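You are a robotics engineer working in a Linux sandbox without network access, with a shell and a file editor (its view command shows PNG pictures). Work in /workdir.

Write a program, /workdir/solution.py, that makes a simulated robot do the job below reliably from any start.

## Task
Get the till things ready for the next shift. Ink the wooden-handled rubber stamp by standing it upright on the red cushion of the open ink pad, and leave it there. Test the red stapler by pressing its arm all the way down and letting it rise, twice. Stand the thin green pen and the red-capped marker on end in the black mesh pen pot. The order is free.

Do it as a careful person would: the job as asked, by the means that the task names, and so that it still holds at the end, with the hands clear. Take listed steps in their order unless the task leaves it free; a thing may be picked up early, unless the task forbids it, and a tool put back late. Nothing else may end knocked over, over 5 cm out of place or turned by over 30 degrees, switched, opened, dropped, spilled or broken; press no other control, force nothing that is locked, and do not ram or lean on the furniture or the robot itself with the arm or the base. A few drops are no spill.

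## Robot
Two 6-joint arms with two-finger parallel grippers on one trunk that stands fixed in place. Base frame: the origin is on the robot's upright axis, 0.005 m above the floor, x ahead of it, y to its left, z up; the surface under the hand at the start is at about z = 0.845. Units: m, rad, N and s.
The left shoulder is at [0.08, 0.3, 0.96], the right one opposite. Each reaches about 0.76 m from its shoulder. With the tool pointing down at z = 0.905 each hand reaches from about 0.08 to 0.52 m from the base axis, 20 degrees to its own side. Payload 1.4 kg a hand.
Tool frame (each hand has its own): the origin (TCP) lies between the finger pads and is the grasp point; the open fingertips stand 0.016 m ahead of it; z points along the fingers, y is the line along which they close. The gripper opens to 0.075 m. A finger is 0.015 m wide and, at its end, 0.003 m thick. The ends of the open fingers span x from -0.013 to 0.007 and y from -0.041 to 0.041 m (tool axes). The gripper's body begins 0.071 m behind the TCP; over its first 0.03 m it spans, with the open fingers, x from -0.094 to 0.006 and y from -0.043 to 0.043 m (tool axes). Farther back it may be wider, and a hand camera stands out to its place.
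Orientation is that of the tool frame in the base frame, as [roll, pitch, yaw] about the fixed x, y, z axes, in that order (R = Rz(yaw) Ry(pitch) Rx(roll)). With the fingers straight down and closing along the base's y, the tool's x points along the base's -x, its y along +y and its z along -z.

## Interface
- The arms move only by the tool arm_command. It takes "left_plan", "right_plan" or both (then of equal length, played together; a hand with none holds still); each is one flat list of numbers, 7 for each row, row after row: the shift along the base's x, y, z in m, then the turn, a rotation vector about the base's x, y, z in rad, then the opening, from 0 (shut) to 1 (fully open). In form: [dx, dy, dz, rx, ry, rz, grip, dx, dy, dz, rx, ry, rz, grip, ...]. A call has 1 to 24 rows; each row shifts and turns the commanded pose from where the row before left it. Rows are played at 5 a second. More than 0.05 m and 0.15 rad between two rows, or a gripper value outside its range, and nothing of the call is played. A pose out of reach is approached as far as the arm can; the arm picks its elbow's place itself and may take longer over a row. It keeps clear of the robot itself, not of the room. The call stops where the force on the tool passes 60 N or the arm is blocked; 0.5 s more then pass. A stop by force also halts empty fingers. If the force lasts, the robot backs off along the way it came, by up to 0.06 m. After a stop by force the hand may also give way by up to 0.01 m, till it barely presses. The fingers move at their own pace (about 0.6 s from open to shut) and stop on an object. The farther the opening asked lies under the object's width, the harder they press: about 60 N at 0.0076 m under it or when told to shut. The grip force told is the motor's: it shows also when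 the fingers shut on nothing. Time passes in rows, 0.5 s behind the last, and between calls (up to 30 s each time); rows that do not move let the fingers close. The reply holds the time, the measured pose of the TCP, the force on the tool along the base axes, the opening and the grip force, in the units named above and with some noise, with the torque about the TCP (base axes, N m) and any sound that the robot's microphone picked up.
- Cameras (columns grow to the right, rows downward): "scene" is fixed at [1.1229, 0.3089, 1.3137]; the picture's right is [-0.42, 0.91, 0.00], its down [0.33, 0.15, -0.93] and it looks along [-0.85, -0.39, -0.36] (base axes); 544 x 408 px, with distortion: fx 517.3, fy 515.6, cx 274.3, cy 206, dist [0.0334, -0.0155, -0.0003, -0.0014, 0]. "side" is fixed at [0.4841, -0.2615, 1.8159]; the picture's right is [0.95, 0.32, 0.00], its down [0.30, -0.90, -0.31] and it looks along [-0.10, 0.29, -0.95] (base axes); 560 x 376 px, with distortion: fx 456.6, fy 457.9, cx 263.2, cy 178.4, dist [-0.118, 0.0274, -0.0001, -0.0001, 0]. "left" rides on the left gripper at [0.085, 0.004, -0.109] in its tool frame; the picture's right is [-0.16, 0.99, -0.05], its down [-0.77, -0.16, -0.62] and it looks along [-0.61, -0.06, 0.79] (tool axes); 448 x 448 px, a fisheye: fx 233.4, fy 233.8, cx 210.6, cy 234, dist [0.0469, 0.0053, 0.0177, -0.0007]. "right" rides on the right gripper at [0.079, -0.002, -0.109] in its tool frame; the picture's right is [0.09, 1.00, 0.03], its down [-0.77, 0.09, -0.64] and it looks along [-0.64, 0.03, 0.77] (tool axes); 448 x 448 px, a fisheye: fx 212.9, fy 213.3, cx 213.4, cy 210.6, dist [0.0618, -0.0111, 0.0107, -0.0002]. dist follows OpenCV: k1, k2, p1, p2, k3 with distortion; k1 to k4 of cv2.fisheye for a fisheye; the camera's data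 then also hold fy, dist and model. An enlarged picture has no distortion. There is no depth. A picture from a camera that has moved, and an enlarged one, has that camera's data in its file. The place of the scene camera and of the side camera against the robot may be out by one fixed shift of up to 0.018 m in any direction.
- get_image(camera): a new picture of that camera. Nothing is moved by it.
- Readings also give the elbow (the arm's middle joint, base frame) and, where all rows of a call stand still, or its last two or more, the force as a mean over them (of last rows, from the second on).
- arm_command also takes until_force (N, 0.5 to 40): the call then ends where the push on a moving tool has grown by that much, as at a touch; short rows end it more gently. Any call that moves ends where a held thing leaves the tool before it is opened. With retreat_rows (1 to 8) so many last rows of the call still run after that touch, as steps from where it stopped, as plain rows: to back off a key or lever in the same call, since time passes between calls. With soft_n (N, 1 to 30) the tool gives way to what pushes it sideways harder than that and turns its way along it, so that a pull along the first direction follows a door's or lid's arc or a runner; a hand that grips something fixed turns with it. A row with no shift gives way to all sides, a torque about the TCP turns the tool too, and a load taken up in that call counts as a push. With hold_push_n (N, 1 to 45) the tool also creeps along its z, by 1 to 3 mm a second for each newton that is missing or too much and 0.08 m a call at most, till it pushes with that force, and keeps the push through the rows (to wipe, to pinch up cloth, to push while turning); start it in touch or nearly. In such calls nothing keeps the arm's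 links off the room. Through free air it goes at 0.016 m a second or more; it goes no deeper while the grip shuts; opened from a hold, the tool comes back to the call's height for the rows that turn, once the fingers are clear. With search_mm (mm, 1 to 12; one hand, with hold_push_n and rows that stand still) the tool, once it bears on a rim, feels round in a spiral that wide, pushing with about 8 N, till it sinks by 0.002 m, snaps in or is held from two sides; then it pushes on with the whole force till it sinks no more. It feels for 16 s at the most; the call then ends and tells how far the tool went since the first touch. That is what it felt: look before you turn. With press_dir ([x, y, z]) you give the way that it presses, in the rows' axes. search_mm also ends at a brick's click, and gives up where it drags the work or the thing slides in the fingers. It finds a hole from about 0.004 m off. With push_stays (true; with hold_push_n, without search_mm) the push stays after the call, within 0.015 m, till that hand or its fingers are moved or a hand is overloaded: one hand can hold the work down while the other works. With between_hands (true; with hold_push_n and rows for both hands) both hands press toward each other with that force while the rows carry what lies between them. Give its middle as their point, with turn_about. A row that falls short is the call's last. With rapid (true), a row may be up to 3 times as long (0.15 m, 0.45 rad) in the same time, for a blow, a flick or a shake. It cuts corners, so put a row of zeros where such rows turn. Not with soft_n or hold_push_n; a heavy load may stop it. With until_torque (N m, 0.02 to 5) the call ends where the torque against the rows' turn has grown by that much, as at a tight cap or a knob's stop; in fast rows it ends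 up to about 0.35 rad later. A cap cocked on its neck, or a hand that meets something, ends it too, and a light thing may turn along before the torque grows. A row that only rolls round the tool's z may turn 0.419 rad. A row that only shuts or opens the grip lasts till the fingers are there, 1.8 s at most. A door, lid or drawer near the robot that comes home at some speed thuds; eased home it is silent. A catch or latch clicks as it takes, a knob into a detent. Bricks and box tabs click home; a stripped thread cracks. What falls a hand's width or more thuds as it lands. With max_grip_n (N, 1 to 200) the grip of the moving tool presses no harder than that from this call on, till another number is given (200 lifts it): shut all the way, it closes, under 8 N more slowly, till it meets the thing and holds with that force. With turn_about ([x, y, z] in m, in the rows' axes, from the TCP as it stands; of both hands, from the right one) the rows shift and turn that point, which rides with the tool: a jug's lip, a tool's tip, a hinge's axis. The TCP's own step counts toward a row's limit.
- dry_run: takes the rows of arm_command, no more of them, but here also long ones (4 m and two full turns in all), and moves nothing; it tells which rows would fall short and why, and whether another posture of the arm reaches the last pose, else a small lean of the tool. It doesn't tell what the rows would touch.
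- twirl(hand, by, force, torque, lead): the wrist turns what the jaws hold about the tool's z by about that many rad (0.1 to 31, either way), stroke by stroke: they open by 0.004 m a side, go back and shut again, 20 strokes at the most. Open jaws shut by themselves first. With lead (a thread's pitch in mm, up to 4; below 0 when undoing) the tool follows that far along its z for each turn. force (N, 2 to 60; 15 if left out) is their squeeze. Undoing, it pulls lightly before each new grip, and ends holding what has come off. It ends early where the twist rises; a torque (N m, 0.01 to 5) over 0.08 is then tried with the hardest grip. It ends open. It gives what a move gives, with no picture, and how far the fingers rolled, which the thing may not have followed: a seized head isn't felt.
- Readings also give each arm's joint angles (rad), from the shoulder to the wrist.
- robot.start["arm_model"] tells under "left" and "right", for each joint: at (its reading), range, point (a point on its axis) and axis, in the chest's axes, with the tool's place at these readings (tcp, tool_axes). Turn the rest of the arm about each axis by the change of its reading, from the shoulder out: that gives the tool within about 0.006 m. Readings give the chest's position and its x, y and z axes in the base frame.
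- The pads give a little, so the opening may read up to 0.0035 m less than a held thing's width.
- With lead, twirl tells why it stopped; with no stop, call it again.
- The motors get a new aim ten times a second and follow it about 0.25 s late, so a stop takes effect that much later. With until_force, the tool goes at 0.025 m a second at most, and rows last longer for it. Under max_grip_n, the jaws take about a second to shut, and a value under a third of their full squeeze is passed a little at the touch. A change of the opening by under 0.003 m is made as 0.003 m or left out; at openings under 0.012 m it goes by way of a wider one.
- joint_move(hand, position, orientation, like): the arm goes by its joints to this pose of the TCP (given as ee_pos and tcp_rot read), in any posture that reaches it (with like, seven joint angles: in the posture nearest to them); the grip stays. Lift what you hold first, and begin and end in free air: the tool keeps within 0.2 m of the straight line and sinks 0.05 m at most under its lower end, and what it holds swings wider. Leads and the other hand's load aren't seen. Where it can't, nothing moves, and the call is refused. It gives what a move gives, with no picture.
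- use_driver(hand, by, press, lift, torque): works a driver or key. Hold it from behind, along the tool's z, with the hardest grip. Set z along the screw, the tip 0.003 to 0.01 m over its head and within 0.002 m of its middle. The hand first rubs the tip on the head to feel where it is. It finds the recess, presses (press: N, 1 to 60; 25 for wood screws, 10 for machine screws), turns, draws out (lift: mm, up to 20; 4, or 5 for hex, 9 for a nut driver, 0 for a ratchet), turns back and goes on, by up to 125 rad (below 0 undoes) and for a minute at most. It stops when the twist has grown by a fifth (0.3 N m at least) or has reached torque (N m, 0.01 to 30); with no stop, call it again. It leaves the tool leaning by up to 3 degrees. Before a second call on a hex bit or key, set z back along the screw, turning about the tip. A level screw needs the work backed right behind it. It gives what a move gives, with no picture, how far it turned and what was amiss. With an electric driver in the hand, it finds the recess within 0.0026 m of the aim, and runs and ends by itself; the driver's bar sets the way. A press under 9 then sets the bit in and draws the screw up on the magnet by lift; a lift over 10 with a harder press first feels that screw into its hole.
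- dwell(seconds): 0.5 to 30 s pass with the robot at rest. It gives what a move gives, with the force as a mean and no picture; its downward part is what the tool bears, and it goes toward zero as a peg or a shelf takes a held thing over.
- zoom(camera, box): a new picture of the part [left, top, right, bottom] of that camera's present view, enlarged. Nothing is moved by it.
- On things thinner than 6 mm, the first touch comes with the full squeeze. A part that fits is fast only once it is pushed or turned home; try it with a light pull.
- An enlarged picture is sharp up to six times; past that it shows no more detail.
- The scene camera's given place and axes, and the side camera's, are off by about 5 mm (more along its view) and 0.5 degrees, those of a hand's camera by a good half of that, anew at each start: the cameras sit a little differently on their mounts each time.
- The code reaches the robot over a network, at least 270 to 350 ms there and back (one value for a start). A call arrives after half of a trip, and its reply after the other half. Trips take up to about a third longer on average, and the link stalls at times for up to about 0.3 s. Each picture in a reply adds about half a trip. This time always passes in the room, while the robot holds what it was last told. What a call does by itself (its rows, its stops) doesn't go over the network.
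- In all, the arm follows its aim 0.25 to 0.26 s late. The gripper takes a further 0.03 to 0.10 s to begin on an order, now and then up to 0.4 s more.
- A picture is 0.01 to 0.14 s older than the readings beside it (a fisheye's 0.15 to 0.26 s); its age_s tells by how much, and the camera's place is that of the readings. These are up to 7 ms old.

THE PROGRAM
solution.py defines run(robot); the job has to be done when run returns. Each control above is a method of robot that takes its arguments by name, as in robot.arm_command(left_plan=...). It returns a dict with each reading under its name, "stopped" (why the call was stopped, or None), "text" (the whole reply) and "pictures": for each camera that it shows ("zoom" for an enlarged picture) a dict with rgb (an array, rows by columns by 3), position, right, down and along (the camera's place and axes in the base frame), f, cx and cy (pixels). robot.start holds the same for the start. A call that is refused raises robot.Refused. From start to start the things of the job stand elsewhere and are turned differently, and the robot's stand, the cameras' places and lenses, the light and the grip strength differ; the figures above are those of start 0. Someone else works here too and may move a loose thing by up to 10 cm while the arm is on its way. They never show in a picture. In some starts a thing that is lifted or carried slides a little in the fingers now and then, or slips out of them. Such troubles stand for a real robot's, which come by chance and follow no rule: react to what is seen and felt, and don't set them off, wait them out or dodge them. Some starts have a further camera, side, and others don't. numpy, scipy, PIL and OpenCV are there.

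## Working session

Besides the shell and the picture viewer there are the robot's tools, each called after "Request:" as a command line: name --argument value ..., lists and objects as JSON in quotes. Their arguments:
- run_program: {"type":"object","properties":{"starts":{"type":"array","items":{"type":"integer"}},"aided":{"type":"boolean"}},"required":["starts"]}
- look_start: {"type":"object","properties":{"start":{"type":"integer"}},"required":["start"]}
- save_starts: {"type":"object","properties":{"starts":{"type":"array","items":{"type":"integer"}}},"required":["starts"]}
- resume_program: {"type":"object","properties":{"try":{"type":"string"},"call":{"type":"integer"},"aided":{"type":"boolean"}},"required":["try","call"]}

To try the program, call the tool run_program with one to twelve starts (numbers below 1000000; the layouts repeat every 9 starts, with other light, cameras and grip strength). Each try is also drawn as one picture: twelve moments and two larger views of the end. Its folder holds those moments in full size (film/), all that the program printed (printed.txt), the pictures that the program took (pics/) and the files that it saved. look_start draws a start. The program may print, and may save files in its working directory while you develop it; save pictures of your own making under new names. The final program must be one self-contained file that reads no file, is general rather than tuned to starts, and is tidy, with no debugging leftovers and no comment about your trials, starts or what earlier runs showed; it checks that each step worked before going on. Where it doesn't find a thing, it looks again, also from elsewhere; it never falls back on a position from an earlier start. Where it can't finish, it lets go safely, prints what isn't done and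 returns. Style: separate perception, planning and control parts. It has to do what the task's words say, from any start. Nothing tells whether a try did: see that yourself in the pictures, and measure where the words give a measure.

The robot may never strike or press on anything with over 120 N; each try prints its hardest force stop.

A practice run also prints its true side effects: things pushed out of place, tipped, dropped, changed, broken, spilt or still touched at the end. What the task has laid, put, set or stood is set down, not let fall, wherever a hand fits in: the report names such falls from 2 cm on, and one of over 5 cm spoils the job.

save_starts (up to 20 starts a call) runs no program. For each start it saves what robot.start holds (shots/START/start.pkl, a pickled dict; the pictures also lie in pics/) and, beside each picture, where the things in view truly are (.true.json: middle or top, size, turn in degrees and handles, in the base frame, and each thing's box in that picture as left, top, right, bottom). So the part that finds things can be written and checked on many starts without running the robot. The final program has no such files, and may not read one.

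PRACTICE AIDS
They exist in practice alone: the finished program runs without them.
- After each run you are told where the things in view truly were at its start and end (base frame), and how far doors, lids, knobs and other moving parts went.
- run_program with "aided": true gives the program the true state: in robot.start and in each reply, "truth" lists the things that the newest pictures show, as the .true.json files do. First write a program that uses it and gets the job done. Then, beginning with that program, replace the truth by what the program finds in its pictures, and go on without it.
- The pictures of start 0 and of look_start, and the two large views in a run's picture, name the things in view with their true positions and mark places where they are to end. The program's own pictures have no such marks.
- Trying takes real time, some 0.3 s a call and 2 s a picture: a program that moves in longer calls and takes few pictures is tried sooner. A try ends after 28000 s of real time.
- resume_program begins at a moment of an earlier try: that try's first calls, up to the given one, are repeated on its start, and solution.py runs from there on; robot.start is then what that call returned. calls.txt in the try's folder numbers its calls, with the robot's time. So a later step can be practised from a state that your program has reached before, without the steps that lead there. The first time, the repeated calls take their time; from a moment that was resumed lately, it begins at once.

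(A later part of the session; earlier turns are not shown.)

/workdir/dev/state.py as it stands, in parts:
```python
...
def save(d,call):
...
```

Request:
run_program --starts '[500,501,502,503,504,505,506,507,508,509,510,511]'

```text
start 500: the program ran to its end; ended at 444 s after 319 calls; force stops 0; side effects: none; picture: runs/035_start500/film.png
truly, at the start (base frame, m): rubber stamp middle [0.545, 0.019, 0.888], turned -92.0 degrees; ink pad top [0.512, 0.196, 0.863], turned -91.0 degrees; pen middle [0.421, -0.075, 0.854], turned -104.0 degrees; pen pot middle [0.577, -0.184, 0.9], turned -102.0 degrees; stapler arm middle [0.41, 0.113, 0.888], turned to -0.0 degrees (shut 0.0, open 9.0); marker pen middle [0.42, -0.181, 0.858], turned 1.0 degrees; front blue clip middle [0.385, -0.416, 0.904], turned to 160.0 degrees (shut 0.0, open 160.0); ink pad middle [0.548, 0.195, 0.857], turned -91.0 degrees; stapled receipt bundle middle [0.503, -0.474, 0.864], turned -150.0 degrees; stapler middle [0.409, 0.114, 0.864], turned -44.0 degrees; clear plastic box middle [0.446, -0.51, 0.89], turned -147.0 degrees; voucher card middle [0.681, -0.148, 0.849], turned -54.0 degrees; back blue clip middle [0.507, -0.604, 0.904], turned to 160.0 degrees (shut 0.0, open 160.0); binder clip middle [0.731, 0.042, 0.858], turned -65.0 degrees; place mat middle [0.709, 0.582, 0.851], its own corners [[0.551, 0.807, 0.851], [0.566, 0.365, 0.852], [0.862, 0.363, 0.851], [0.847, 0.805, 0.853]], 100% lying open
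truly, at the end (base frame, m): rubber stamp middle [0.519, 0.195, 0.902], turned -92.0 degrees; ink pad top [0.512, 0.196, 0.863], turned -91.0 degrees; pen middle [0.582, -0.187, 0.912], turned 138.0 degrees; pen pot middle [0.577, -0.184, 0.9], turned -102.0 degrees; stapler arm middle [0.41, 0.113, 0.888], turned to -0.0 degrees (shut 0.0, open 9.0); marker pen middle [0.597, -0.166, 0.923], turned -52.0 degrees; front blue clip middle [0.385, -0.416, 0.904], turned to 160.0 degrees (shut 0.0, open 160.0); clear plastic box middle [0.446, -0.51, 0.89], turned -147.0 degrees; stapled receipt bundle middle [0.503, -0.474, 0.864], turned -150.0 degrees; ink pad middle [0.548, 0.195, 0.857], turned -91.0 degrees; stapler middle [0.409, 0.114, 0.864], turned -44.0 degrees; back blue clip middle [0.507, -0.604, 0.904], turned to 160.0 degrees (shut 0.0, open 160.0); voucher card middle [0.681, -0.148, 0.849], turned -54.0 degrees
truly, parts that move: stapler arm turns from 0 (shut) to 9 (open) degrees: -0 at the start, -0 to 9 on the way, -0 at the end; front blue clip turns from 0 (shut) to 160 (open) degrees: 160 at the start, 160 to 160 on the way, 160 at the end; back blue clip turns from 0 (shut) to 160 (open) degrees: 160 at the start, 160 to 160 on the way, 160 at the end; printer feed button slides from 0 (shut) to 3 (open) mm: -0 at the start, -0 to -0 on the way, -0 at the end
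All done.

start 501: the program ran to its end; ended at 693 s after 509 calls; force stops 0; side effects: none; picture: runs/035_start501/film.png
truly, at the start (base frame, m): rubber stamp middle [0.677, 0.038, 0.882], turned -76.0 degrees; ink pad top [0.577, 0.198, 0.857], turned -105.0 degrees; pen middle [0.51, -0.029, 0.848], turned -106.0 degrees; pen pot middle [0.673, -0.171, 0.894], turned -80.0 degrees; stapler arm middle [0.504, 0.09, 0.886], turned to -0.0 degrees (shut 0.0, open 9.0); marker pen middle [0.515, -0.161, 0.852], turned 4.0 degrees; stapled receipt bundle middle [0.532, -0.454, 0.858], turned -91.0 degrees; front blue clip middle [0.422, -0.525, 0.898], turned to 160.0 degrees (shut 0.0, open 160.0); ink pad middle [0.612, 0.189, 0.851], turned -105.0 degrees; stapler middle [0.502, 0.09, 0.86], turned -1.0 degrees; clear plastic box middle [0.534, -0.521, 0.884], turned -88.0 degrees; back blue clip middle [0.645, -0.516, 0.898], turned to 160.0 degrees (shut 0.0, open 160.0)
truly, at the end (base frame, m): rubber stamp middle [0.581, 0.197, 0.896], turned -106.0 degrees; ink pad top [0.577, 0.198, 0.857], turned -105.0 degrees; pen middle [0.65, -0.171, 0.917], turned -174.0 degrees; pen pot middle [0.672, -0.171, 0.894], turned -80.0 degrees; stapler arm middle [0.504, 0.09, 0.886], turned to -0.0 degrees (shut 0.0, open 9.0); marker pen middle [0.679, -0.187, 0.917], turned 38.0 degrees; front blue clip middle [0.422, -0.525, 0.898], turned to 160.0 degrees (shut 0.0, open 160.0); stapled receipt bundle middle [0.532, -0.454, 0.858], turned -91.0 degrees; clear plastic box middle [0.534, -0.521, 0.884], turned -88.0 degrees; ink pad middle [0.612, 0.189, 0.851], turned -105.0 degrees; stapler middle [0.502, 0.09, 0.86], turned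 -1.0 degrees; back blue clip middle [0.645, -0.516, 0.898], turned to 160.0 degrees (shut 0.0, open 160.0)
truly, parts that move: stapler arm turns from 0 (shut) to 9 (open) degrees: -0 at the start, -0 to 9 on the way, -0 at the end; front blue clip turns from 0 (shut) to 160 (open) degrees: 160 at the start, 160 to 160 on the way, 160 at the end; back blue clip turns from 0 (shut) to 160 (open) degrees: 160 at the start, 160 to 160 on the way, 160 at the end; printer feed button slides from 0 (shut) to 3 (open) mm: -0 at the start, -0 to -0 on the way, -0 at the end; left bar cupboard door turns from 0 (shut) to 108 (open) degrees: 0 at the start, 0 to 0 on the way, 0 at the end
Setback in standing the marker in the pot: stopped in row 10 (right hand): the held thing left the tool; the commanded pose is now the measured one
All done.

start 502: the program ran to its end; ended at 526 s after 381 calls; force stops 0; side effects: none; picture: runs/035_start502/film.png
truly, at the start (base frame, m): rubber stamp middle [0.665, 0.028, 0.899], turned -105.0 degrees; ink pad top [0.569, 0.185, 0.874], turned -72.0 degrees; pen middle [0.519, -0.059, 0.865], turned -92.0 degrees; pen pot middle [0.665, -0.194, 0.908], turned -81.0 degrees; stapler arm middle [0.473, 0.056, 0.9], turned to -0.0 degrees (shut 0.0, open 9.0); marker pen middle [0.526, -0.182, 0.869], turned -5.0 degrees; ink pad middle [0.604, 0.196, 0.868], turned -72.0 degrees; stapler middle [0.472, 0.055, 0.875], turned 62.0 degrees; front blue clip middle [0.524, -0.507, 0.915], turned to 160.0 degrees (shut 0.0, open 160.0); stapled receipt bundle middle [0.652, -0.479, 0.875], turned -112.0 degrees; clear plastic box middle [0.629, -0.543, 0.901], turned -109.0 degrees; back blue clip middle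 [0.735, -0.579, 0.915], turned to 160.0 degrees (shut 0.0, open 160.0)
truly, at the end (base frame, m): rubber stamp middle [0.571, 0.186, 0.913], turned -71.0 degrees; ink pad top [0.569, 0.185, 0.874], turned -72.0 degrees; pen middle [0.672, -0.194, 0.922], turned 8.0 degrees; pen pot middle [0.667, -0.194, 0.908], turned -81.0 degrees; stapler arm middle [0.473, 0.056, 0.9], turned to -0.0 degrees (shut 0.0, open 9.0); marker pen middle [0.666, -0.171, 0.93], turned 20.0 degrees; front blue clip middle [0.524, -0.507, 0.915], turned to 160.0 degrees (shut 0.0, open 160.0); ink pad middle [0.604, 0.196, 0.868], turned -72.0 degrees; stapler middle [0.472, 0.055, 0.875], turned 62.0 degrees; stapled receipt bundle middle [0.652, -0.479, 0.875], turned -112.0 degrees; clear plastic box middle [0.629, -0.543, 0.901], turned -109.0 degrees
truly, parts that move: stapler arm turns from 0 (shut) to 9 (open) degrees: -0 at the start, -0 to 9 on the way, -0 at the end; front blue clip turns from 0 (shut) to 160 (open) degrees: 160 at the start, 160 to 160 on the way, 160 at the end; back blue clip turns from 0 (shut) to 160 (open) degrees: 160 at the start, 160 to 160 on the way, 160 at the end; printer feed button slides from 0 (shut) to 3 (open) mm: -0 at the start, -0 to -0 on the way, -0 at the end; left bar cupboard door turns from 0 (shut) to 108 (open) degrees: 0 at the start, 0 to 0 on the way, 0 at the end
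All done.

start 503: the program ran to its end; ended at 630 s after 443 calls; force stops 0; side effects: none; picture: runs/035_start503/film.png
truly, at the start (base frame, m): rubber stamp middle [0.596, -0.013, 0.887], turned -101.0 degrees; ink pad top [0.551, 0.132, 0.862], turned -78.0 degrees; pen middle [0.449, -0.062, 0.853], turned -106.0 degrees; pen pot middle [0.586, -0.205, 0.899], turned -100.0 degrees; stapler arm middle [0.41, 0.058, 0.887], turned to -0.0 degrees (shut 0.0, open 9.0); marker pen middle [0.442, -0.191, 0.858], turned 1.0 degrees; stapled receipt bundle middle [0.418, -0.497, 0.864], turned -54.0 degrees; back blue clip middle [0.547, -0.48, 0.903], turned to 160.0 degrees (shut 0.0, open 160.0); stapler middle [0.409, 0.057, 0.864], turned 37.0 degrees; ink pad middle [0.586, 0.139, 0.856], turned -78.0 degrees; clear plastic box middle [0.46, -0.55, 0.889], turned -51.0 degrees; front blue clip middle [0.372, -0.62, 0.903], turned to 160.0 degrees (shut 0.0, open 160.0); voucher card middle [0.72, -0.17, 0.849], turned -80.0 degrees
truly, at the end (base frame, m): rubber stamp middle [0.553, 0.137, 0.901], turned -76.0 degrees; ink pad top [0.551, 0.132, 0.862], turned -78.0 degrees; pen middle [0.593, -0.204, 0.913], turned -10.0 degrees; pen pot middle [0.586, -0.205, 0.899], turned -100.0 degrees; stapler arm middle [0.41, 0.058, 0.887], turned to -0.0 degrees (shut 0.0, open 9.0); marker pen middle [0.594, -0.187, 0.923], turned -7.0 degrees; stapled receipt bundle middle [0.418, -0.497, 0.864], turned -54.0 degrees; back blue clip middle [0.547, -0.48, 0.903], turned to 160.0 degrees (shut 0.0, open 160.0); clear plastic box middle [0.46, -0.55, 0.889], turned -51.0 degrees; stapler middle [0.409, 0.057, 0.864], turned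 37.0 degrees; front blue clip middle [0.372, -0.62, 0.903], turned to 160.0 degrees (shut 0.0, open 160.0); ink pad middle [0.586, 0.139, 0.856], turned -78.0 degrees; voucher card middle [0.72, -0.17, 0.849], turned -80.0 degrees
truly, parts that move: stapler arm turns from 0 (shut) to 9 (open) degrees: -0 at the start, -0 to 9 on the way, -0 at the end; back blue clip turns from 0 (shut) to 160 (open) degrees: 160 at the start, 160 to 160 on the way, 160 at the end; front blue clip turns from 0 (shut) to 160 (open) degrees: 160 at the start, 160 to 160 on the way, 160 at the end; printer feed button slides from 0 (shut) to 3 (open) mm: -0 at the start, -0 to -0 on the way, -0 at the end; left bar cupboard door turns from 0 (shut) to 108 (open) degrees: 0 at the start, 0 to 0 on the way, 0 at the end
All done.

start 504: the program ran to its end; ended at 518 s after 362 calls; force stops 0; side effects: none; picture: runs/035_start504/film.png
truly, at the start (base frame, m): rubber stamp middle [0.62, 0.058, 0.884], turned -76.0 degrees; ink pad top [0.53, 0.216, 0.859], turned -105.0 degrees; pen middle [0.455, -0.028, 0.85], turned -82.0 degrees; pen pot middle [0.613, -0.167, 0.894], turned -99.0 degrees; stapler arm middle [0.42, 0.125, 0.889], turned to -0.0 degrees (shut 0.0, open 9.0); marker pen middle [0.447, -0.15, 0.854], turned -22.0 degrees; front blue clip middle [0.378, -0.41, 0.9], turned to 160.0 degrees (shut 0.0, open 160.0); ink pad middle [0.565, 0.207, 0.853], turned -105.0 degrees; stapler middle [0.419, 0.125, 0.862], turned -21.0 degrees; stapled receipt bundle middle [0.505, -0.442, 0.86], turned -138.0 degrees; clear plastic box middle [0.457, -0.489, 0.886], turned -135.0 degrees; back blue clip middle [0.536, -0.568, 0.9], turned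 to 160.0 degrees (shut 0.0, open 160.0); binder clip middle [0.735, 0.024, 0.86], turned -10.0 degrees
truly, at the end (base frame, m): rubber stamp middle [0.533, 0.217, 0.898], turned -104.0 degrees; ink pad top [0.53, 0.216, 0.859], turned -105.0 degrees; pen middle [0.621, -0.172, 0.907], turned -4.0 degrees; pen pot middle [0.614, -0.167, 0.894], turned -99.0 degrees; stapler arm middle [0.42, 0.125, 0.889], turned to -0.0 degrees (shut 0.0, open 9.0); marker pen middle [0.626, -0.148, 0.916], turned 39.0 degrees; front blue clip middle [0.378, -0.41, 0.9], turned to 160.0 degrees (shut 0.0, open 160.0); clear plastic box middle [0.457, -0.489, 0.886], turned -135.0 degrees; stapled receipt bundle middle [0.505, -0.442, 0.86], turned -138.0 degrees; ink pad middle [0.565, 0.207, 0.853], turned -105.0 degrees; stapler middle [0.419, 0.125, 0.862], turned -21.0 degrees; back blue clip middle [0.536, -0.568, 0.9], turned to 160.0 degrees (shut 0.0, open 160.0)
truly, parts that move: stapler arm turns from 0 (shut) to 9 (open) degrees: -0 at the start, -0 to 9 on the way, -0 at the end; front blue clip turns from 0 (shut) to 160 (open) degrees: 160 at the start, 160 to 160 on the way, 160 at the end; back blue clip turns from 0 (shut) to 160 (open) degrees: 160 at the start, 160 to 160 on the way, 160 at the end; printer feed button slides from 0 (shut) to 3 (open) mm: -0 at the start, -0 to -0 on the way, -0 at the end; left bar cupboard door turns from 0 (shut) to 108 (open) degrees: 0 at the start, 0 to 0 on the way, 0 at the end
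All done.

start 505: the program ran to its end; ended at 488 s after 363 calls; force stops 0; side effects: none; picture: runs/035_start505/film.png
truly, at the start (base frame, m): rubber stamp middle [0.652, 0.029, 0.893], turned -93.0 degrees; ink pad top [0.572, 0.156, 0.868], turned -70.0 degrees; pen middle [0.52, -0.081, 0.859], turned -97.0 degrees; pen pot middle [0.681, -0.198, 0.904], turned -97.0 degrees; stapler arm middle [0.455, 0.0, 0.896], turned to -0.0 degrees (shut 0.0, open 9.0); marker pen middle [0.501, -0.207, 0.863], turned 24.0 degrees; front blue clip middle [0.507, -0.502, 0.909], turned to 160.0 degrees (shut 0.0, open 160.0); ink pad middle [0.606, 0.168, 0.862], turned -70.0 degrees; stapled receipt bundle middle [0.633, -0.466, 0.869], turned -107.0 degrees; stapler middle [0.454, -0.002, 0.87], turned 65.0 degrees; clear plastic box middle [0.615, -0.53, 0.895], turned -104.0 degrees; back blue clip middle [0.723, -0.558, 0.909], turned to 160.0 degrees (shut 0.0, open 160.0); place mat middle [0.727, 0.596, 0.855], its own corners [[0.547, 0.805, 0.856], [0.606, 0.366, 0.857], [0.901, 0.394, 0.856], [0.842, 0.832, 0.858]], 100% lying open
truly, at the end (base frame, m): rubber stamp middle [0.573, 0.157, 0.907], turned -70.0 degrees; ink pad top [0.572, 0.156, 0.868], turned -70.0 degrees; pen middle [0.688, -0.2, 0.919], turned 3.0 degrees; pen pot middle [0.681, -0.198, 0.904], turned -97.0 degrees; stapler arm middle [0.455, 0.0, 0.896], turned to -0.0 degrees (shut 0.0, open 9.0); marker pen middle [0.683, -0.173, 0.928], turned 8.0 degrees; front blue clip middle [0.507, -0.502, 0.909], turned to 160.0 degrees (shut 0.0, open 160.0); ink pad middle [0.606, 0.168, 0.862], turned -70.0 degrees; stapled receipt bundle middle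 [0.633, -0.466, 0.869], turned -107.0 degrees; clear plastic box middle [0.615, -0.53, 0.895], turned -104.0 degrees; stapler middle [0.454, -0.002, 0.87], turned 65.0 degrees
truly, parts that move: stapler arm turns from 0 (shut) to 9 (open) degrees: -0 at the start, -0 to 9 on the way, -0 at the end; front blue clip turns from 0 (shut) to 160 (open) degrees: 160 at the start, 160 to 160 on the way, 160 at the end; back blue clip turns from 0 (shut) to 160 (open) degrees: 160 at the start, 160 to 160 on the way, 160 at the end; printer feed button slides from 0 (shut) to 3 (open) mm: -0 at the start, -0 to -0 on the way, -0 at the end; left bar cupboard door turns from 0 (shut) to 108 (open) degrees: 0 at the start, 0 to 0 on the way, 0 at the end
All done.

start 506: the program ran to its end; ended at 512 s after 368 calls; force stops 0; side effects: none; picture: runs/035_start506/film.png
truly, at the start (base frame, m): rubber stamp middle [0.653, 0.047, 0.879], turned -83.0 degrees; ink pad top [0.556, 0.188, 0.854], turned -79.0 degrees; pen middle [0.53, -0.048, 0.845], turned -88.0 degrees; pen pot middle [0.671, -0.162, 0.889], turned -70.0 degrees; stapler arm middle [0.456, 0.092, 0.883], turned to -0.0 degrees (shut 0.0, open 9.0); marker pen middle [0.514, -0.182, 0.849], turned 12.0 degrees; front blue clip middle [0.453, -0.479, 0.895], turned to 160.0 degrees (shut 0.0, open 160.0); ink pad middle [0.591, 0.195, 0.848], turned -79.0 degrees; stapler middle [0.455, 0.092, 0.857], turned -8.0 degrees; stapled receipt bundle middle [0.584, -0.467, 0.856], turned -119.0 degrees; clear plastic box middle [0.554, -0.527, 0.881], turned -116.0 degrees; back blue clip middle [0.655, -0.575, 0.895], turned to 160.0 degrees (shut 0.0, open 160.0)
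truly, at the end (base frame, m): rubber stamp middle [0.559, 0.189, 0.894], turned -79.0 degrees; ink pad top [0.556, 0.188, 0.855], turned -79.0 degrees; pen middle [0.677, -0.163, 0.902], turned -10.0 degrees; pen pot middle [0.671, -0.162, 0.889], turned -70.0 degrees; stapler arm middle [0.456, 0.092, 0.883], turned to -0.0 degrees (shut 0.0, open 9.0); marker pen middle [0.682, -0.139, 0.911], turned -3.0 degrees; front blue clip middle [0.453, -0.479, 0.895], turned to 160.0 degrees (shut 0.0, open 160.0); ink pad middle [0.591, 0.195, 0.849], turned -79.0 degrees; stapled receipt bundle middle [0.584, -0.467, 0.856], turned -119.0 degrees; stapler middle [0.455, 0.092, 0.857], turned -8.0 degrees; clear plastic box middle [0.554, -0.527, 0.881], turned -116.0 degrees; back blue clip middle [0.655, -0.575, 0.895], turned to 160.0 degrees (shut 0.0, open 160.0)
truly, parts that move: stapler arm turns from 0 (shut) to 9 (open) degrees: -0 at the start, -0 to 9 on the way, -0 at the end; front blue clip turns from 0 (shut) to 160 (open) degrees: 160 at the start, 160 to 160 on the way, 160 at the end; back blue clip turns from 0 (shut) to 160 (open) degrees: 160 at the start, 160 to 160 on the way, 160 at the end; printer feed button slides from 0 (shut) to 3 (open) mm: -0 at the start, -0 to -0 on the way, -0 at the end; left bar cupboard door turns from 0 (shut) to 108 (open) degrees: 0 at the start, 0 to 0 on the way, 0 at the end
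All done.

start 507: the program ran to its end; ended at 598 s after 401 calls; force stops 0; side effects: none; picture: runs/035_start507/film.png
truly, at the start (base frame, m): rubber stamp middle [0.643, 0.101, 0.88], turned -75.0 degrees; ink pad top [0.608, 0.235, 0.855], turned -106.0 degrees; pen middle [0.517, -0.031, 0.846], turned -89.0 degrees; pen pot middle [0.662, -0.148, 0.888], turned -101.0 degrees; stapler arm middle [0.484, 0.075, 0.885], turned to -0.0 degrees (shut 0.0, open 9.0); marker pen middle [0.527, -0.142, 0.85], turned -17.0 degrees; stapled receipt bundle middle [0.506, -0.436, 0.857], turned -73.0 degrees; clear plastic box middle [0.529, -0.499, 0.882], turned -70.0 degrees; front blue clip middle [0.424, -0.538, 0.896], turned to 160.0 degrees (shut 0.0, open 160.0); ink pad middle [0.643, 0.225, 0.849], turned -106.0 degrees; stapler middle [0.483, 0.074, 0.859], turned 18.0 degrees; back blue clip middle [0.634, -0.461, 0.896], turned to 160.0 degrees (shut 0.0, open 160.0); binder clip middle [0.761, 0.059, 0.849], turned -61.0 degrees
truly, at the end (base frame, m): rubber stamp middle [0.607, 0.237, 0.894], turned -108.0 degrees; ink pad top [0.608, 0.235, 0.855], turned -106.0 degrees; pen middle [0.681, -0.146, 0.909], turned 12.0 degrees; pen pot middle [0.662, -0.148, 0.888], turned -101.0 degrees; stapler arm middle [0.484, 0.075, 0.885], turned to -0.0 degrees (shut 0.0, open 9.0); marker pen middle [0.662, -0.127, 0.909], turned 103.0 degrees; stapled receipt bundle middle [0.506, -0.436, 0.857], turned -73.0 degrees; front blue clip middle [0.424, -0.538, 0.896], turned to 160.0 degrees (shut 0.0, open 160.0); clear plastic box middle [0.529, -0.499, 0.882], turned -70.0 degrees; back blue clip middle [0.634, -0.461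, 0.896], turned to 160.0 degrees (shut 0.0, open 160.0); ink pad middle [0.643, 0.225, 0.849], turned -106.0 degrees; stapler middle [0.483, 0.075, 0.859], turned 18.0 degrees
truly, parts that move: stapler arm turns from 0 (shut) to 9 (open) degrees: -0 at the start, -0 to 9 on the way, -0 at the end; front blue clip turns from 0 (shut) to 160 (open) degrees: 160 at the start, 160 to 160 on the way, 160 at the end; back blue clip turns from 0 (shut) to 160 (open) degrees: 160 at the start, 160 to 160 on the way, 160 at the end; printer feed button slides from 0 (shut) to 3 (open) mm: -0 at the start, -0 to -0 on the way, -0 at the end; left bar cupboard door turns from 0 (shut) to 108 (open) degrees: 0 at the start, 0 to 0 on the way, 0 at the end
Setback in standing the marker in the pot: the marker is no longer where it was
All done.

start 508: the program ran to its end; ended at 508 s after 363 calls; force stops 0; side effects: none; picture: runs/035_start508/film.png
truly, at the start (base frame, m): rubber stamp middle [0.594, -0.117, 0.889], turned -110.0 degrees; ink pad top [0.529, 0.058, 0.864], turned -81.0 degrees; pen middle [0.445, -0.161, 0.855], turned -85.0 degrees; pen pot middle [0.595, -0.313, 0.9], turned -86.0 degrees; stapler arm middle [0.463, -0.038, 0.888], turned to -0.0 degrees (shut 0.0, open 9.0); marker pen middle [0.424, -0.303, 0.859], turned 5.0 degrees; stapler middle [0.461, -0.038, 0.865], turned -22.0 degrees; ink pad middle [0.565, 0.063, 0.858], turned -81.0 degrees; stapled receipt bundle middle [0.443, -0.6, 0.865], turned -129.0 degrees; front blue clip middle [0.312, -0.589, 0.905], turned to 160.0 degrees (shut 0.0, open 160.0); clear plastic box middle [0.403, -0.654, 0.891], turned -126.0 degrees; voucher card middle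 [0.734, -0.197, 0.85], turned -109.0 degrees; back blue clip middle [0.494, -0.719, 0.905], turned to 160.0 degrees (shut 0.0, open 160.0); place mat middle [0.804, 0.44, 0.851], its own corners [[0.67, 0.681, 0.852], [0.637, 0.24, 0.852], [0.932, 0.206, 0.852], [0.965, 0.647, 0.854]], 100% lying open; binder clip middle [0.804, -0.113, 0.858], turned -110.0 degrees
truly, at the end (base frame, m): rubber stamp middle [0.536, 0.065, 0.903], turned -81.0 degrees; ink pad top [0.529, 0.058, 0.864], turned -81.0 degrees; pen middle [0.6, -0.311, 0.915], turned 9.0 degrees; pen pot middle [0.595, -0.313, 0.9], turned -86.0 degrees; stapler arm middle [0.463, -0.038, 0.888], turned to -0.0 degrees (shut 0.0, open 9.0); marker pen middle [0.595, -0.338, 0.923], turned -9.0 degrees; front blue clip middle [0.312, -0.589, 0.905], turned to 160.0 degrees (shut 0.0, open 160.0); stapled receipt bundle middle [0.443, -0.6, 0.865], turned -129.0 degrees; stapler middle [0.461, -0.038, 0.865], turned -22.0 degrees; ink pad middle [0.565, 0.063, 0.858], turned -81.0 degrees; clear plastic box middle [0.403, -0.654, 0.891], turned -126.0 degrees; voucher card middle [0.734, -0.197, 0.85], turned -109.0 degrees; back blue clip middle [0.494, -0.719, 0.905], turned to 160.0 degrees (shut 0.0, open 160.0)
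truly, parts that move: stapler arm turns from 0 (shut) to 9 (open) degrees: -0 at the start, -0 to 9 on the way, -0 at the end; front blue clip turns from 0 (shut) to 160 (open) degrees: 160 at the start, 160 to 160 on the way, 160 at the end; back blue clip turns from 0 (shut) to 160 (open) degrees: 160 at the start, 160 to 160 on the way, 160 at the end; printer feed button slides from 0 (shut) to 3 (open) mm: -0 at the start, -0 to -0 on the way, -0 at the end; left bar cupboard door turns from 0 (shut) to 108 (open) degrees: 0 at the start, 0 to 0 on the way, 0 at the end
All done.

start 509: the program ran to its end; ended at 452 s after 304 calls; force stops 0; side effects: none; picture: runs/035_start509/film.png
truly, at the start (base frame, m): rubber stamp middle [0.545, 0.019, 0.888], turned -92.0 degrees; ink pad top [0.512, 0.196, 0.863], turned -91.0 degrees; pen middle [0.421, -0.075, 0.854], turned -104.0 degrees; pen pot middle [0.577, -0.184, 0.9], turned -102.0 degrees; stapler arm middle [0.41, 0.113, 0.888], turned to -0.0 degrees (shut 0.0, open 9.0); marker pen middle [0.42, -0.181, 0.858], turned 1.0 degrees; front blue clip middle [0.385, -0.416, 0.904], turned to 160.0 degrees (shut 0.0, open 160.0); ink pad middle [0.548, 0.195, 0.857], turned -91.0 degrees; stapled receipt bundle middle [0.503, -0.474, 0.864], turned -150.0 degrees; stapler middle [0.409, 0.114, 0.864], turned -44.0 degrees; clear plastic box middle [0.446, -0.51, 0.89], turned -147.0 degrees; back blue clip middle [0.507, -0.604, 0.904], turned to 160.0 degrees (shut 0.0, open 160.0); voucher card middle [0.681, -0.148, 0.849], turned -54.0 degrees; binder clip middle [0.731, 0.042, 0.858], turned -65.0 degrees; place mat middle [0.709, 0.582, 0.851], its own corners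 [[0.551, 0.807, 0.851], [0.566, 0.365, 0.852], [0.862, 0.363, 0.851], [0.847, 0.805, 0.853]], 100% lying open; printer feed button middle [0.834, 0.202, 0.937], slid to -0.0 (shut 0.0, open 0.003)
truly, at the end (base frame, m): rubber stamp middle [0.512, 0.197, 0.902], turned -92.0 degrees; ink pad top [0.512, 0.196, 0.863], turned -91.0 degrees; pen middle [0.585, -0.179, 0.913], turned 165.0 degrees; pen pot middle [0.577, -0.184, 0.9], turned -102.0 degrees; stapler arm middle [0.41, 0.113, 0.888], turned to -0.0 degrees (shut 0.0, open 9.0); marker pen middle [0.563, -0.181, 0.917], turned -75.0 degrees; front blue clip middle [0.385, -0.416, 0.904], turned to 160.0 degrees (shut 0.0, open 160.0); clear plastic box middle [0.446, -0.51, 0.89], turned -147.0 degrees; stapled receipt bundle middle [0.503, -0.474, 0.864], turned -150.0 degrees; ink pad middle [0.548, 0.195, 0.857], turned -91.0 degrees; stapler middle [0.409, 0.114, 0.864], turned -44.0 degrees; back blue clip middle [0.507, -0.604, 0.904], turned to 160.0 degrees (shut 0.0, open 160.0); voucher card middle [0.681, -0.148, 0.849], turned -54.0 degrees
truly, parts that move: stapler arm turns from 0 (shut) to 9 (open) degrees: -0 at the start, -0 to 9 on the way, -0 at the end; front blue clip turns from 0 (shut) to 160 (open) degrees: 160 at the start, 160 to 160 on the way, 160 at the end; back blue clip turns from 0 (shut) to 160 (open) degrees: 160 at the start, 160 to 160 on the way, 160 at the end; printer feed button slides from 0 (shut) to 3 (open) mm: -0 at the start, -0 to -0 on the way, -0 at the end
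All done.

start 510: the program ran to its end; ended at 601 s after 431 calls; force stops 0; side effects: none; picture: runs/035_start510/film.png
truly, at the start (base frame, m): rubber stamp middle [0.677, 0.038, 0.882], turned -76.0 degrees; ink pad top [0.577, 0.198, 0.857], turned -105.0 degrees; pen middle [0.51, -0.029, 0.848], turned -106.0 degrees; pen pot middle [0.673, -0.171, 0.894], turned -80.0 degrees; stapler arm middle [0.504, 0.09, 0.886], turned to -0.0 degrees (shut 0.0, open 9.0); marker pen middle [0.515, -0.161, 0.852], turned 4.0 degrees; stapled receipt bundle middle [0.532, -0.454, 0.858], turned -91.0 degrees; front blue clip middle [0.422, -0.525, 0.898], turned to 160.0 degrees (shut 0.0, open 160.0); ink pad middle [0.612, 0.189, 0.851], turned -105.0 degrees; stapler middle [0.502, 0.09, 0.86], turned -1.0 degrees; clear plastic box middle [0.534, -0.521, 0.884], turned -88.0 degrees; back blue clip middle [0.645, -0.516, 0.898], turned to 160.0 degrees (shut 0.0, open 160.0)
truly, at the end (base frame, m): rubber stamp middle [0.584, 0.199, 0.896], turned -106.0 degrees; ink pad top [0.577, 0.198, 0.857], turned -105.0 degrees; pen middle [0.68, -0.171, 0.908], turned 5.0 degrees; pen pot middle [0.674, -0.17, 0.894], turned -81.0 degrees; stapler arm middle [0.504, 0.09, 0.886], turned to -0.0 degrees (shut 0.0, open 9.0); marker pen middle [0.672, -0.146, 0.917], turned -40.0 degrees; front blue clip middle [0.422, -0.525, 0.898], turned to 160.0 degrees (shut 0.0, open 160.0); stapled receipt bundle middle [0.532, -0.454, 0.858], turned -91.0 degrees; clear plastic box middle [0.534, -0.521, 0.884], turned -88.0 degrees; ink pad middle [0.612, 0.189, 0.851], turned -105.0 degrees; stapler middle [0.502, 0.09, 0.86], turned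 -1.0 degrees; back blue clip middle [0.645, -0.516, 0.898], turned to 160.0 degrees (shut 0.0, open 160.0)
truly, parts that move: stapler arm turns from 0 (shut) to 9 (open) degrees: -0 at the start, -0 to 9 on the way, -0 at the end; front blue clip turns from 0 (shut) to 160 (open) degrees: 160 at the start, 160 to 160 on the way, 160 at the end; back blue clip turns from 0 (shut) to 160 (open) degrees: 160 at the start, 160 to 160 on the way, 160 at the end; printer feed button slides from 0 (shut) to 3 (open) mm: -0 at the start, -0 to -0 on the way, -0 at the end; left bar cupboard door turns from 0 (shut) to 108 (open) degrees: 0 at the start, 0 to 0 on the way, 0 at the end
All done.

start 511: the program ran to its end; ended at 509 s after 364 calls; force stops 0; side effects: none; picture: runs/035_start511/film.png
truly, at the start (base frame, m): rubber stamp middle [0.665, 0.028, 0.899], turned -105.0 degrees; ink pad top [0.569, 0.185, 0.874], turned -72.0 degrees; pen middle [0.519, -0.059, 0.865], turned -92.0 degrees; pen pot middle [0.665, -0.194, 0.908], turned -81.0 degrees; stapler arm middle [0.473, 0.056, 0.9], turned to -0.0 degrees (shut 0.0, open 9.0); marker pen middle [0.526, -0.182, 0.869], turned -5.0 degrees; ink pad middle [0.604, 0.196, 0.868], turned -72.0 degrees; stapler middle [0.472, 0.055, 0.875], turned 62.0 degrees; front blue clip middle [0.524, -0.507, 0.915], turned to 160.0 degrees (shut 0.0, open 160.0); stapled receipt bundle middle [0.652, -0.479, 0.875], turned -112.0 degrees; clear plastic box middle [0.629, -0.543, 0.901], turned -109.0 degrees; back blue clip middle [0.735, -0.579, 0.915], turned to 160.0 degrees (shut 0.0, open 160.0)
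truly, at the end (base frame, m): rubber stamp middle [0.572, 0.186, 0.913], turned -73.0 degrees; ink pad top [0.569, 0.185, 0.874], turned -72.0 degrees; pen middle [0.686, -0.193, 0.929], turned 10.0 degrees; pen pot middle [0.666, -0.194, 0.908], turned -81.0 degrees; stapler arm middle [0.473, 0.056, 0.9], turned to -0.0 degrees (shut 0.0, open 9.0); marker pen middle [0.669, -0.175, 0.93], turned 13.0 degrees; front blue clip middle [0.524, -0.507, 0.915], turned to 160.0 degrees (shut 0.0, open 160.0); ink pad middle [0.604, 0.196, 0.868], turned -72.0 degrees; stapler middle [0.472, 0.055, 0.875], turned 62.0 degrees; stapled receipt bundle middle [0.652, -0.479, 0.875], turned -112.0 degrees; clear plastic box middle [0.629, -0.543, 0.901], turned -109.0 degrees
truly, parts that move: stapler arm turns from 0 (shut) to 9 (open) degrees: -0 at the start, -0 to 9 on the way, -0 at the end; front blue clip turns from 0 (shut) to 160 (open) degrees: 160 at the start, 160 to 160 on the way, 160 at the end; back blue clip turns from 0 (shut) to 160 (open) degrees: 160 at the start, 160 to 160 on the way, 160 at the end; printer feed button slides from 0 (shut) to 3 (open) mm: -0 at the start, -0 to -0 on the way, -0 at the end; left bar cupboard door turns from 0 (shut) to 108 (open) degrees: 0 at the start, 0 to 0 on the way, 0 at the end
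All done.
```

```bash
cd /workdir && ls runs/035_start500 && cat dev/presses.py | head -40; head -c 1500 runs/035_start500/calls.txt; echo; for s in 500 501 502 503 504 505 506 507 508 509 510 511; do echo "$s: $(grep -ci 'thud\|click' runs/035_start$s/calls.txt)"; done
```

```text
calls.txt
film
film.png
pics
printed.txt
solution.py
"""presses.py RUN...: each press, step by step."""
import pickle,sys,re,numpy as np,os
for d in sys.argv[1:]:
    if not os.path.exists(d+'/trace.txt'): continue
    L=pickle.load(open(d+'/log.pkl','rb')); P=[]
    for l in open(d+'/trace.txt'):
        m=re.match(r'\[(\d+) t\d+\] press (\S+) \[(.*?)\] \[(.*?)\]',l)
        if not m: continue
        i=int(m[1]); f=float(m[2]); dz=-float(m[3].split()[2]); F=np.array(eval(m[4]))
        if f==5: P.append([])
        if P: P[-1].append((f,dz,np.linalg.norm(F),'thud' in L[i][2]['text'],'click' in L[i][2]['text']))
    for p in P:
        print(f"{d[5:]:15s}",len(p),' '.join(f"{dz:.1f}{'T' if t else ''}{'C' if c else ''}" for f,dz,F,t,c in p),f"F {p[-1][2]:.0f}")
1 1.7 s arm_command
2 3.5 s arm_command
3 6.2 s arm_command
4 8.8 s arm_command
5 9.1 s get_image
6 9.6 s get_image
7 10.1 s get_image
8 10.7 s get_image
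9 18.0 s zoom
10 18.5 s zoom
11 24.0 s zoom
12 24.5 s zoom
13 30.1 s zoom
14 30.5 s zoom
15 34.6 s zoom
16 35.0 s zoom
17 43.6 s zoom
18 44.0 s zoom
19 46.4 s zoom
20 46.9 s zoom
21 49.7 s arm_command
22 52.0 s arm_command
23 54.7 s arm_command
24 55.0 s get_image
25 55.8 s zoom
26 56.3 s zoom
27 60.2 s arm_command
28 61.9 s arm_command
29 62.2 s get_image
30 62.9 s zoom
31 63.5 s zoom
32 65.2 s arm_command
33 65.5 s get_image
34 66.3 s zoom
35 66.8 s zoom
36 68.5 s arm_command
37 69.6 s arm_command
38 70.6 s arm_command
39 71.8 s arm_command
40 73.0 s arm_command
41 74.3 s arm_command
42 75.5 s arm_command
43 76.7 s arm_command
44 78.0 s arm_command
45 79.2 s arm_command
46 80.8 s arm_command
47 82.2 s arm_command
48 83.6 s arm_command
49 85.0 s arm_command
50 85.3 s get_image
51 86.1 s zoom
52 86.5 s zoom
53 88.3 s arm_command
54 89.3 s arm_command
55 90.3 s arm_command
56 91.5 s arm_command
57 92.8 s arm_command
58 94.0 s arm_command
59 95.2 s arm_command
60 96.5 s arm_command
61 97.7 s arm_command
62 98.9 s arm_command
63 100.5 s arm_command
64 102.0 s arm_command
65 103.4 s arm_command
66 104.8 s arm_command
67 105.8 s arm_command
68 106.1 s get_image
69 106.9 s zoom
70 107.3 s zoom
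71 109.5 s arm_command
72 111.7 s arm_command
73 113.3 s arm_command
74 115.6 s arm_command
75 115.9 s get_image
76 116.4 s get_image
77 11
500: 0
501: 0
502: 0
503: 0
504: 0
505: 0
506: 0
507: 0
508: 0
509: 0
510: 0
511: 0
```

View /workdir/runs/035_start501/film.png

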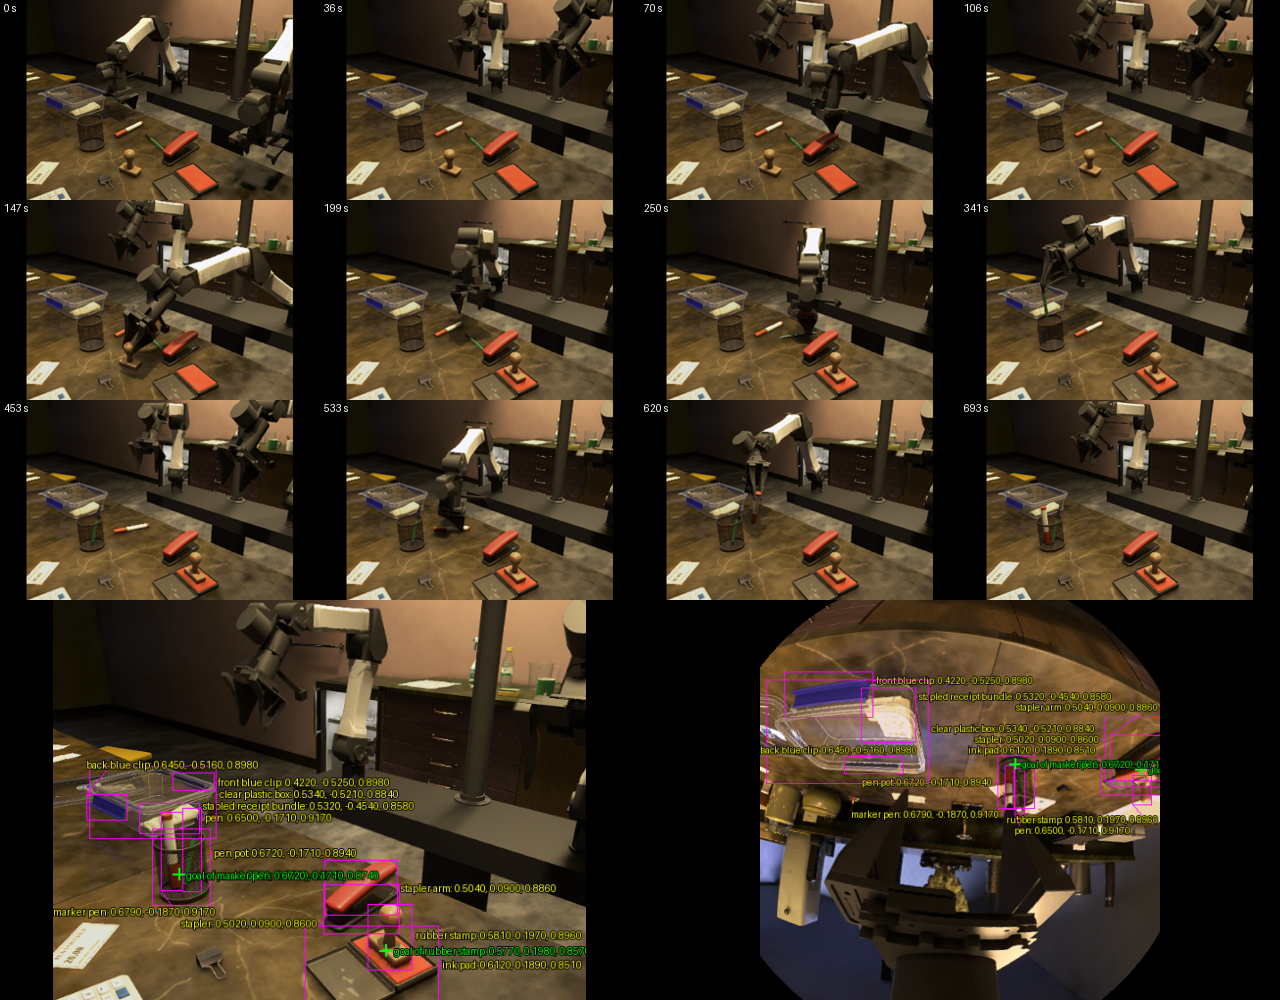

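View /workdir/runs/035_start507/film.png

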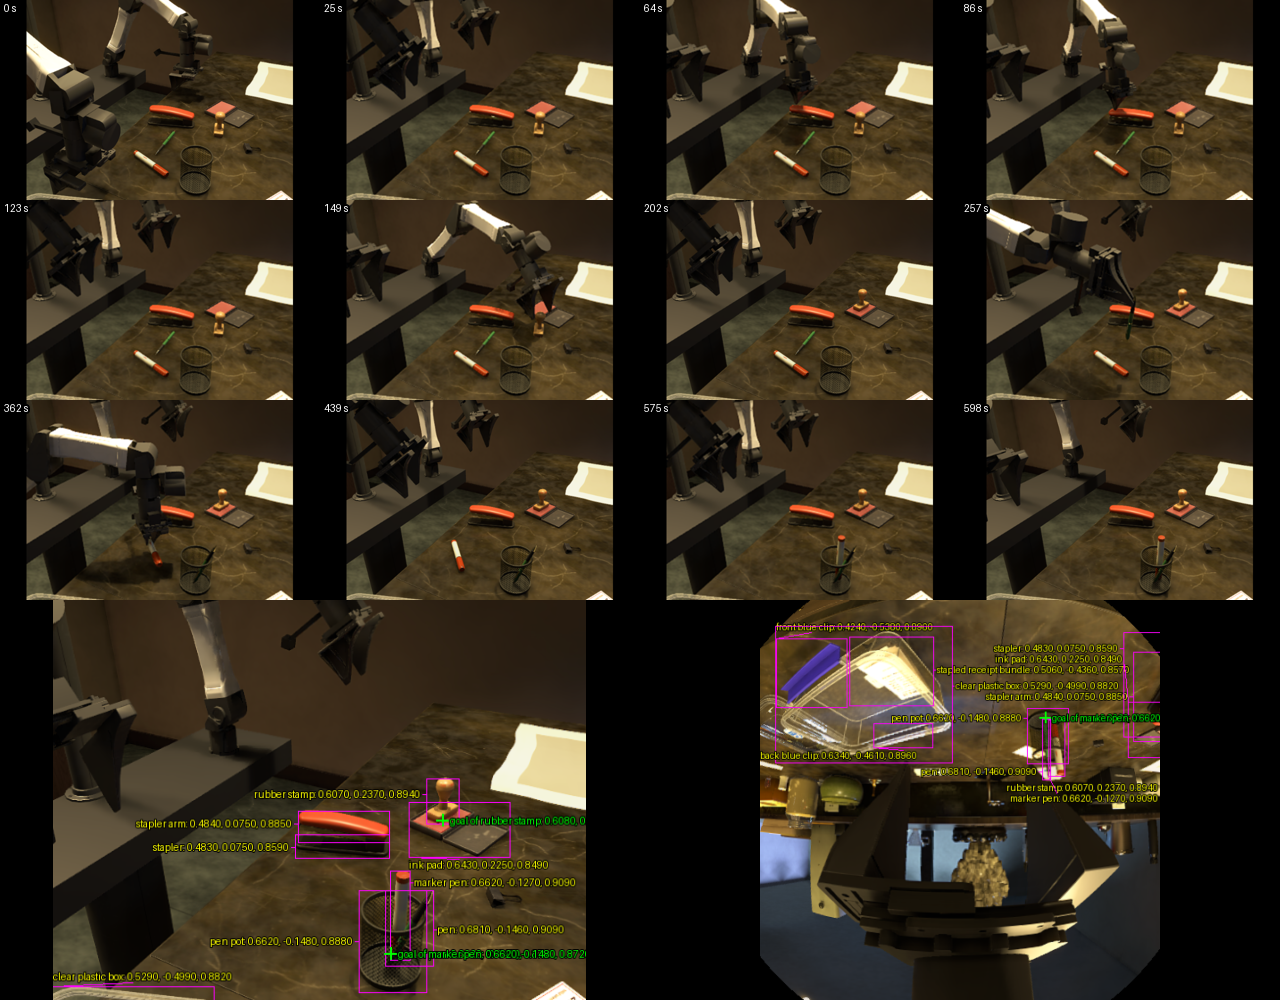

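```bash
cd /workdir && cmp solution.py runs/035_start511/solution.py && echo "same as run"; ls runs/035_start500/film; python - <<'E'
import glob
from PIL import Image, ImageDraw
W,H=480,360
M=Image.new('RGB',(W*4,H*3))
for i,s in enumerate(range(500,512)):
    fs=sorted(glob.glob(f'runs/035_start{s}/pics/*scene*.png'))
    im=Image.open(fs[-1]).convert('RGB').resize((W,H))
    ImageDraw.Draw(im).text((5,5),f"{s} {fs[-1].split('/')[-1]}",fill=(255,255,0))
    M.paste(im,((i%4)*W,(i//4)*H))
M.save('/tmp/ends035.png')
E
python -m pyflakes solution.py 2>&1 | head; grep -n -i "trial\|earlier run\|start [0-9]\|debug\|TODO\|practice\|\.save\|imwrite\|np\.load" solution.py; grep -n "print(" solution.py; sed -n 1,40p solution.py; grep -n "^# ---\|^# ===\|^# [A-Z][A-Z]" solution.py
```

```text
same as run
00_0s.png
01_24s.png
02_55s.png
03_77s.png
04_101s.png
05_123s.png
06_155s.png
07_185s.png
08_247s.png
09_300s.png
10_381s.png
11_444s.png
python3.13: No module named pyflakes
823:            (_, this_way), (belief, other_way) = (self.trial(pen, spread(4, 0.3, 0.3, 1), views)
846:    def trial(self, thing, doubt, views):
857:        """Searches view after view for a thing in certain poses.  Gives the trials of the best finds."""
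858:        doubt, trials = spread(25, 8, 7, 8) if unusual else spread(25, 0.3, 0.3, 8), []
863:                trials += [self.trial(thing, doubt, in_turn) for thing in ([guess] if unusual else look_alikes(guess))]
864:            if any(vote > SURE for _, vote in trials):
866:        return sorted((trial for trial in trials if trial[1] > 0), key=lambda trial: -trial[1])[:4]
899:        trials = [self.trial(tries[k], spread(4, 2, 4, 4), [views[n] for n in np.argsort(-scores[:, k])])
901:        belief, vote = max(trials, key=lambda trial: trial[1])
1869:                print(f"Setback in standing back: {trouble}")
1888:            print(f"Setback in {CHORES[name]}: {trouble}")
1900:        print("Not done: " + "; ".join(undone) + "." if undone else "All done.")
"""Gets the till things ready: inks the stamp, tests the stapler, stands pen and marker in the pot.

Perception fits outline models of the things to the pictures and keeps one joint estimate of the
things, the counter and the errors of the cameras and arms.  Planning searches grasps, placements and
paths against an arm model.  Control plays them and feels for contact.  The job ties these together
and checks each step.
"""
import itertools
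from dataclasses import dataclass, replace
from functools import cached_property

import cv2
import numpy as np
from scipy.spatial.transform import Rotation as Rot

UP = np.array([0.0, 0.0, 1.0])
FLAT = np.array([1.0, 1.0, 0.0])
DEG = np.pi / 180
SIDES = ("left", "right")


def unit(v):
    v = np.asarray(v, float)
    return v / np.maximum(np.linalg.norm(v, axis=-1, keepdims=True), 1e-12)


def turn(vector):
    return Rot.from_rotvec(vector).as_matrix()


def turn_between(first, second):
    """Rotation vector, in base axes, that takes orientation `first` to `second`."""
    return Rot.from_matrix(second @ first.T).as_rotvec()


def frame_along(axis):
    """An orientation whose x is `axis` and whose y is level."""
    side = unit(np.cross(UP, axis) + [0, 1e-9, 0])
    return np.stack([axis, side, np.cross(axis, side)], -1)

46:# ======================================================================================================
48:# ======================================================================================================
187:# ======================================================================================================
189:# ======================================================================================================
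411:# ======================================================================================================
413:# ======================================================================================================
489:# ======================================================================================================
491:# ======================================================================================================
696:# ======================================================================================================
698:# ======================================================================================================
931:# ======================================================================================================
933:# ======================================================================================================
1103:# ======================================================================================================
1105:# ======================================================================================================
1487:# ======================================================================================================
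1489:# ======================================================================================================
1643:# ======================================================================================================
1645:# ======================================================================================================
```

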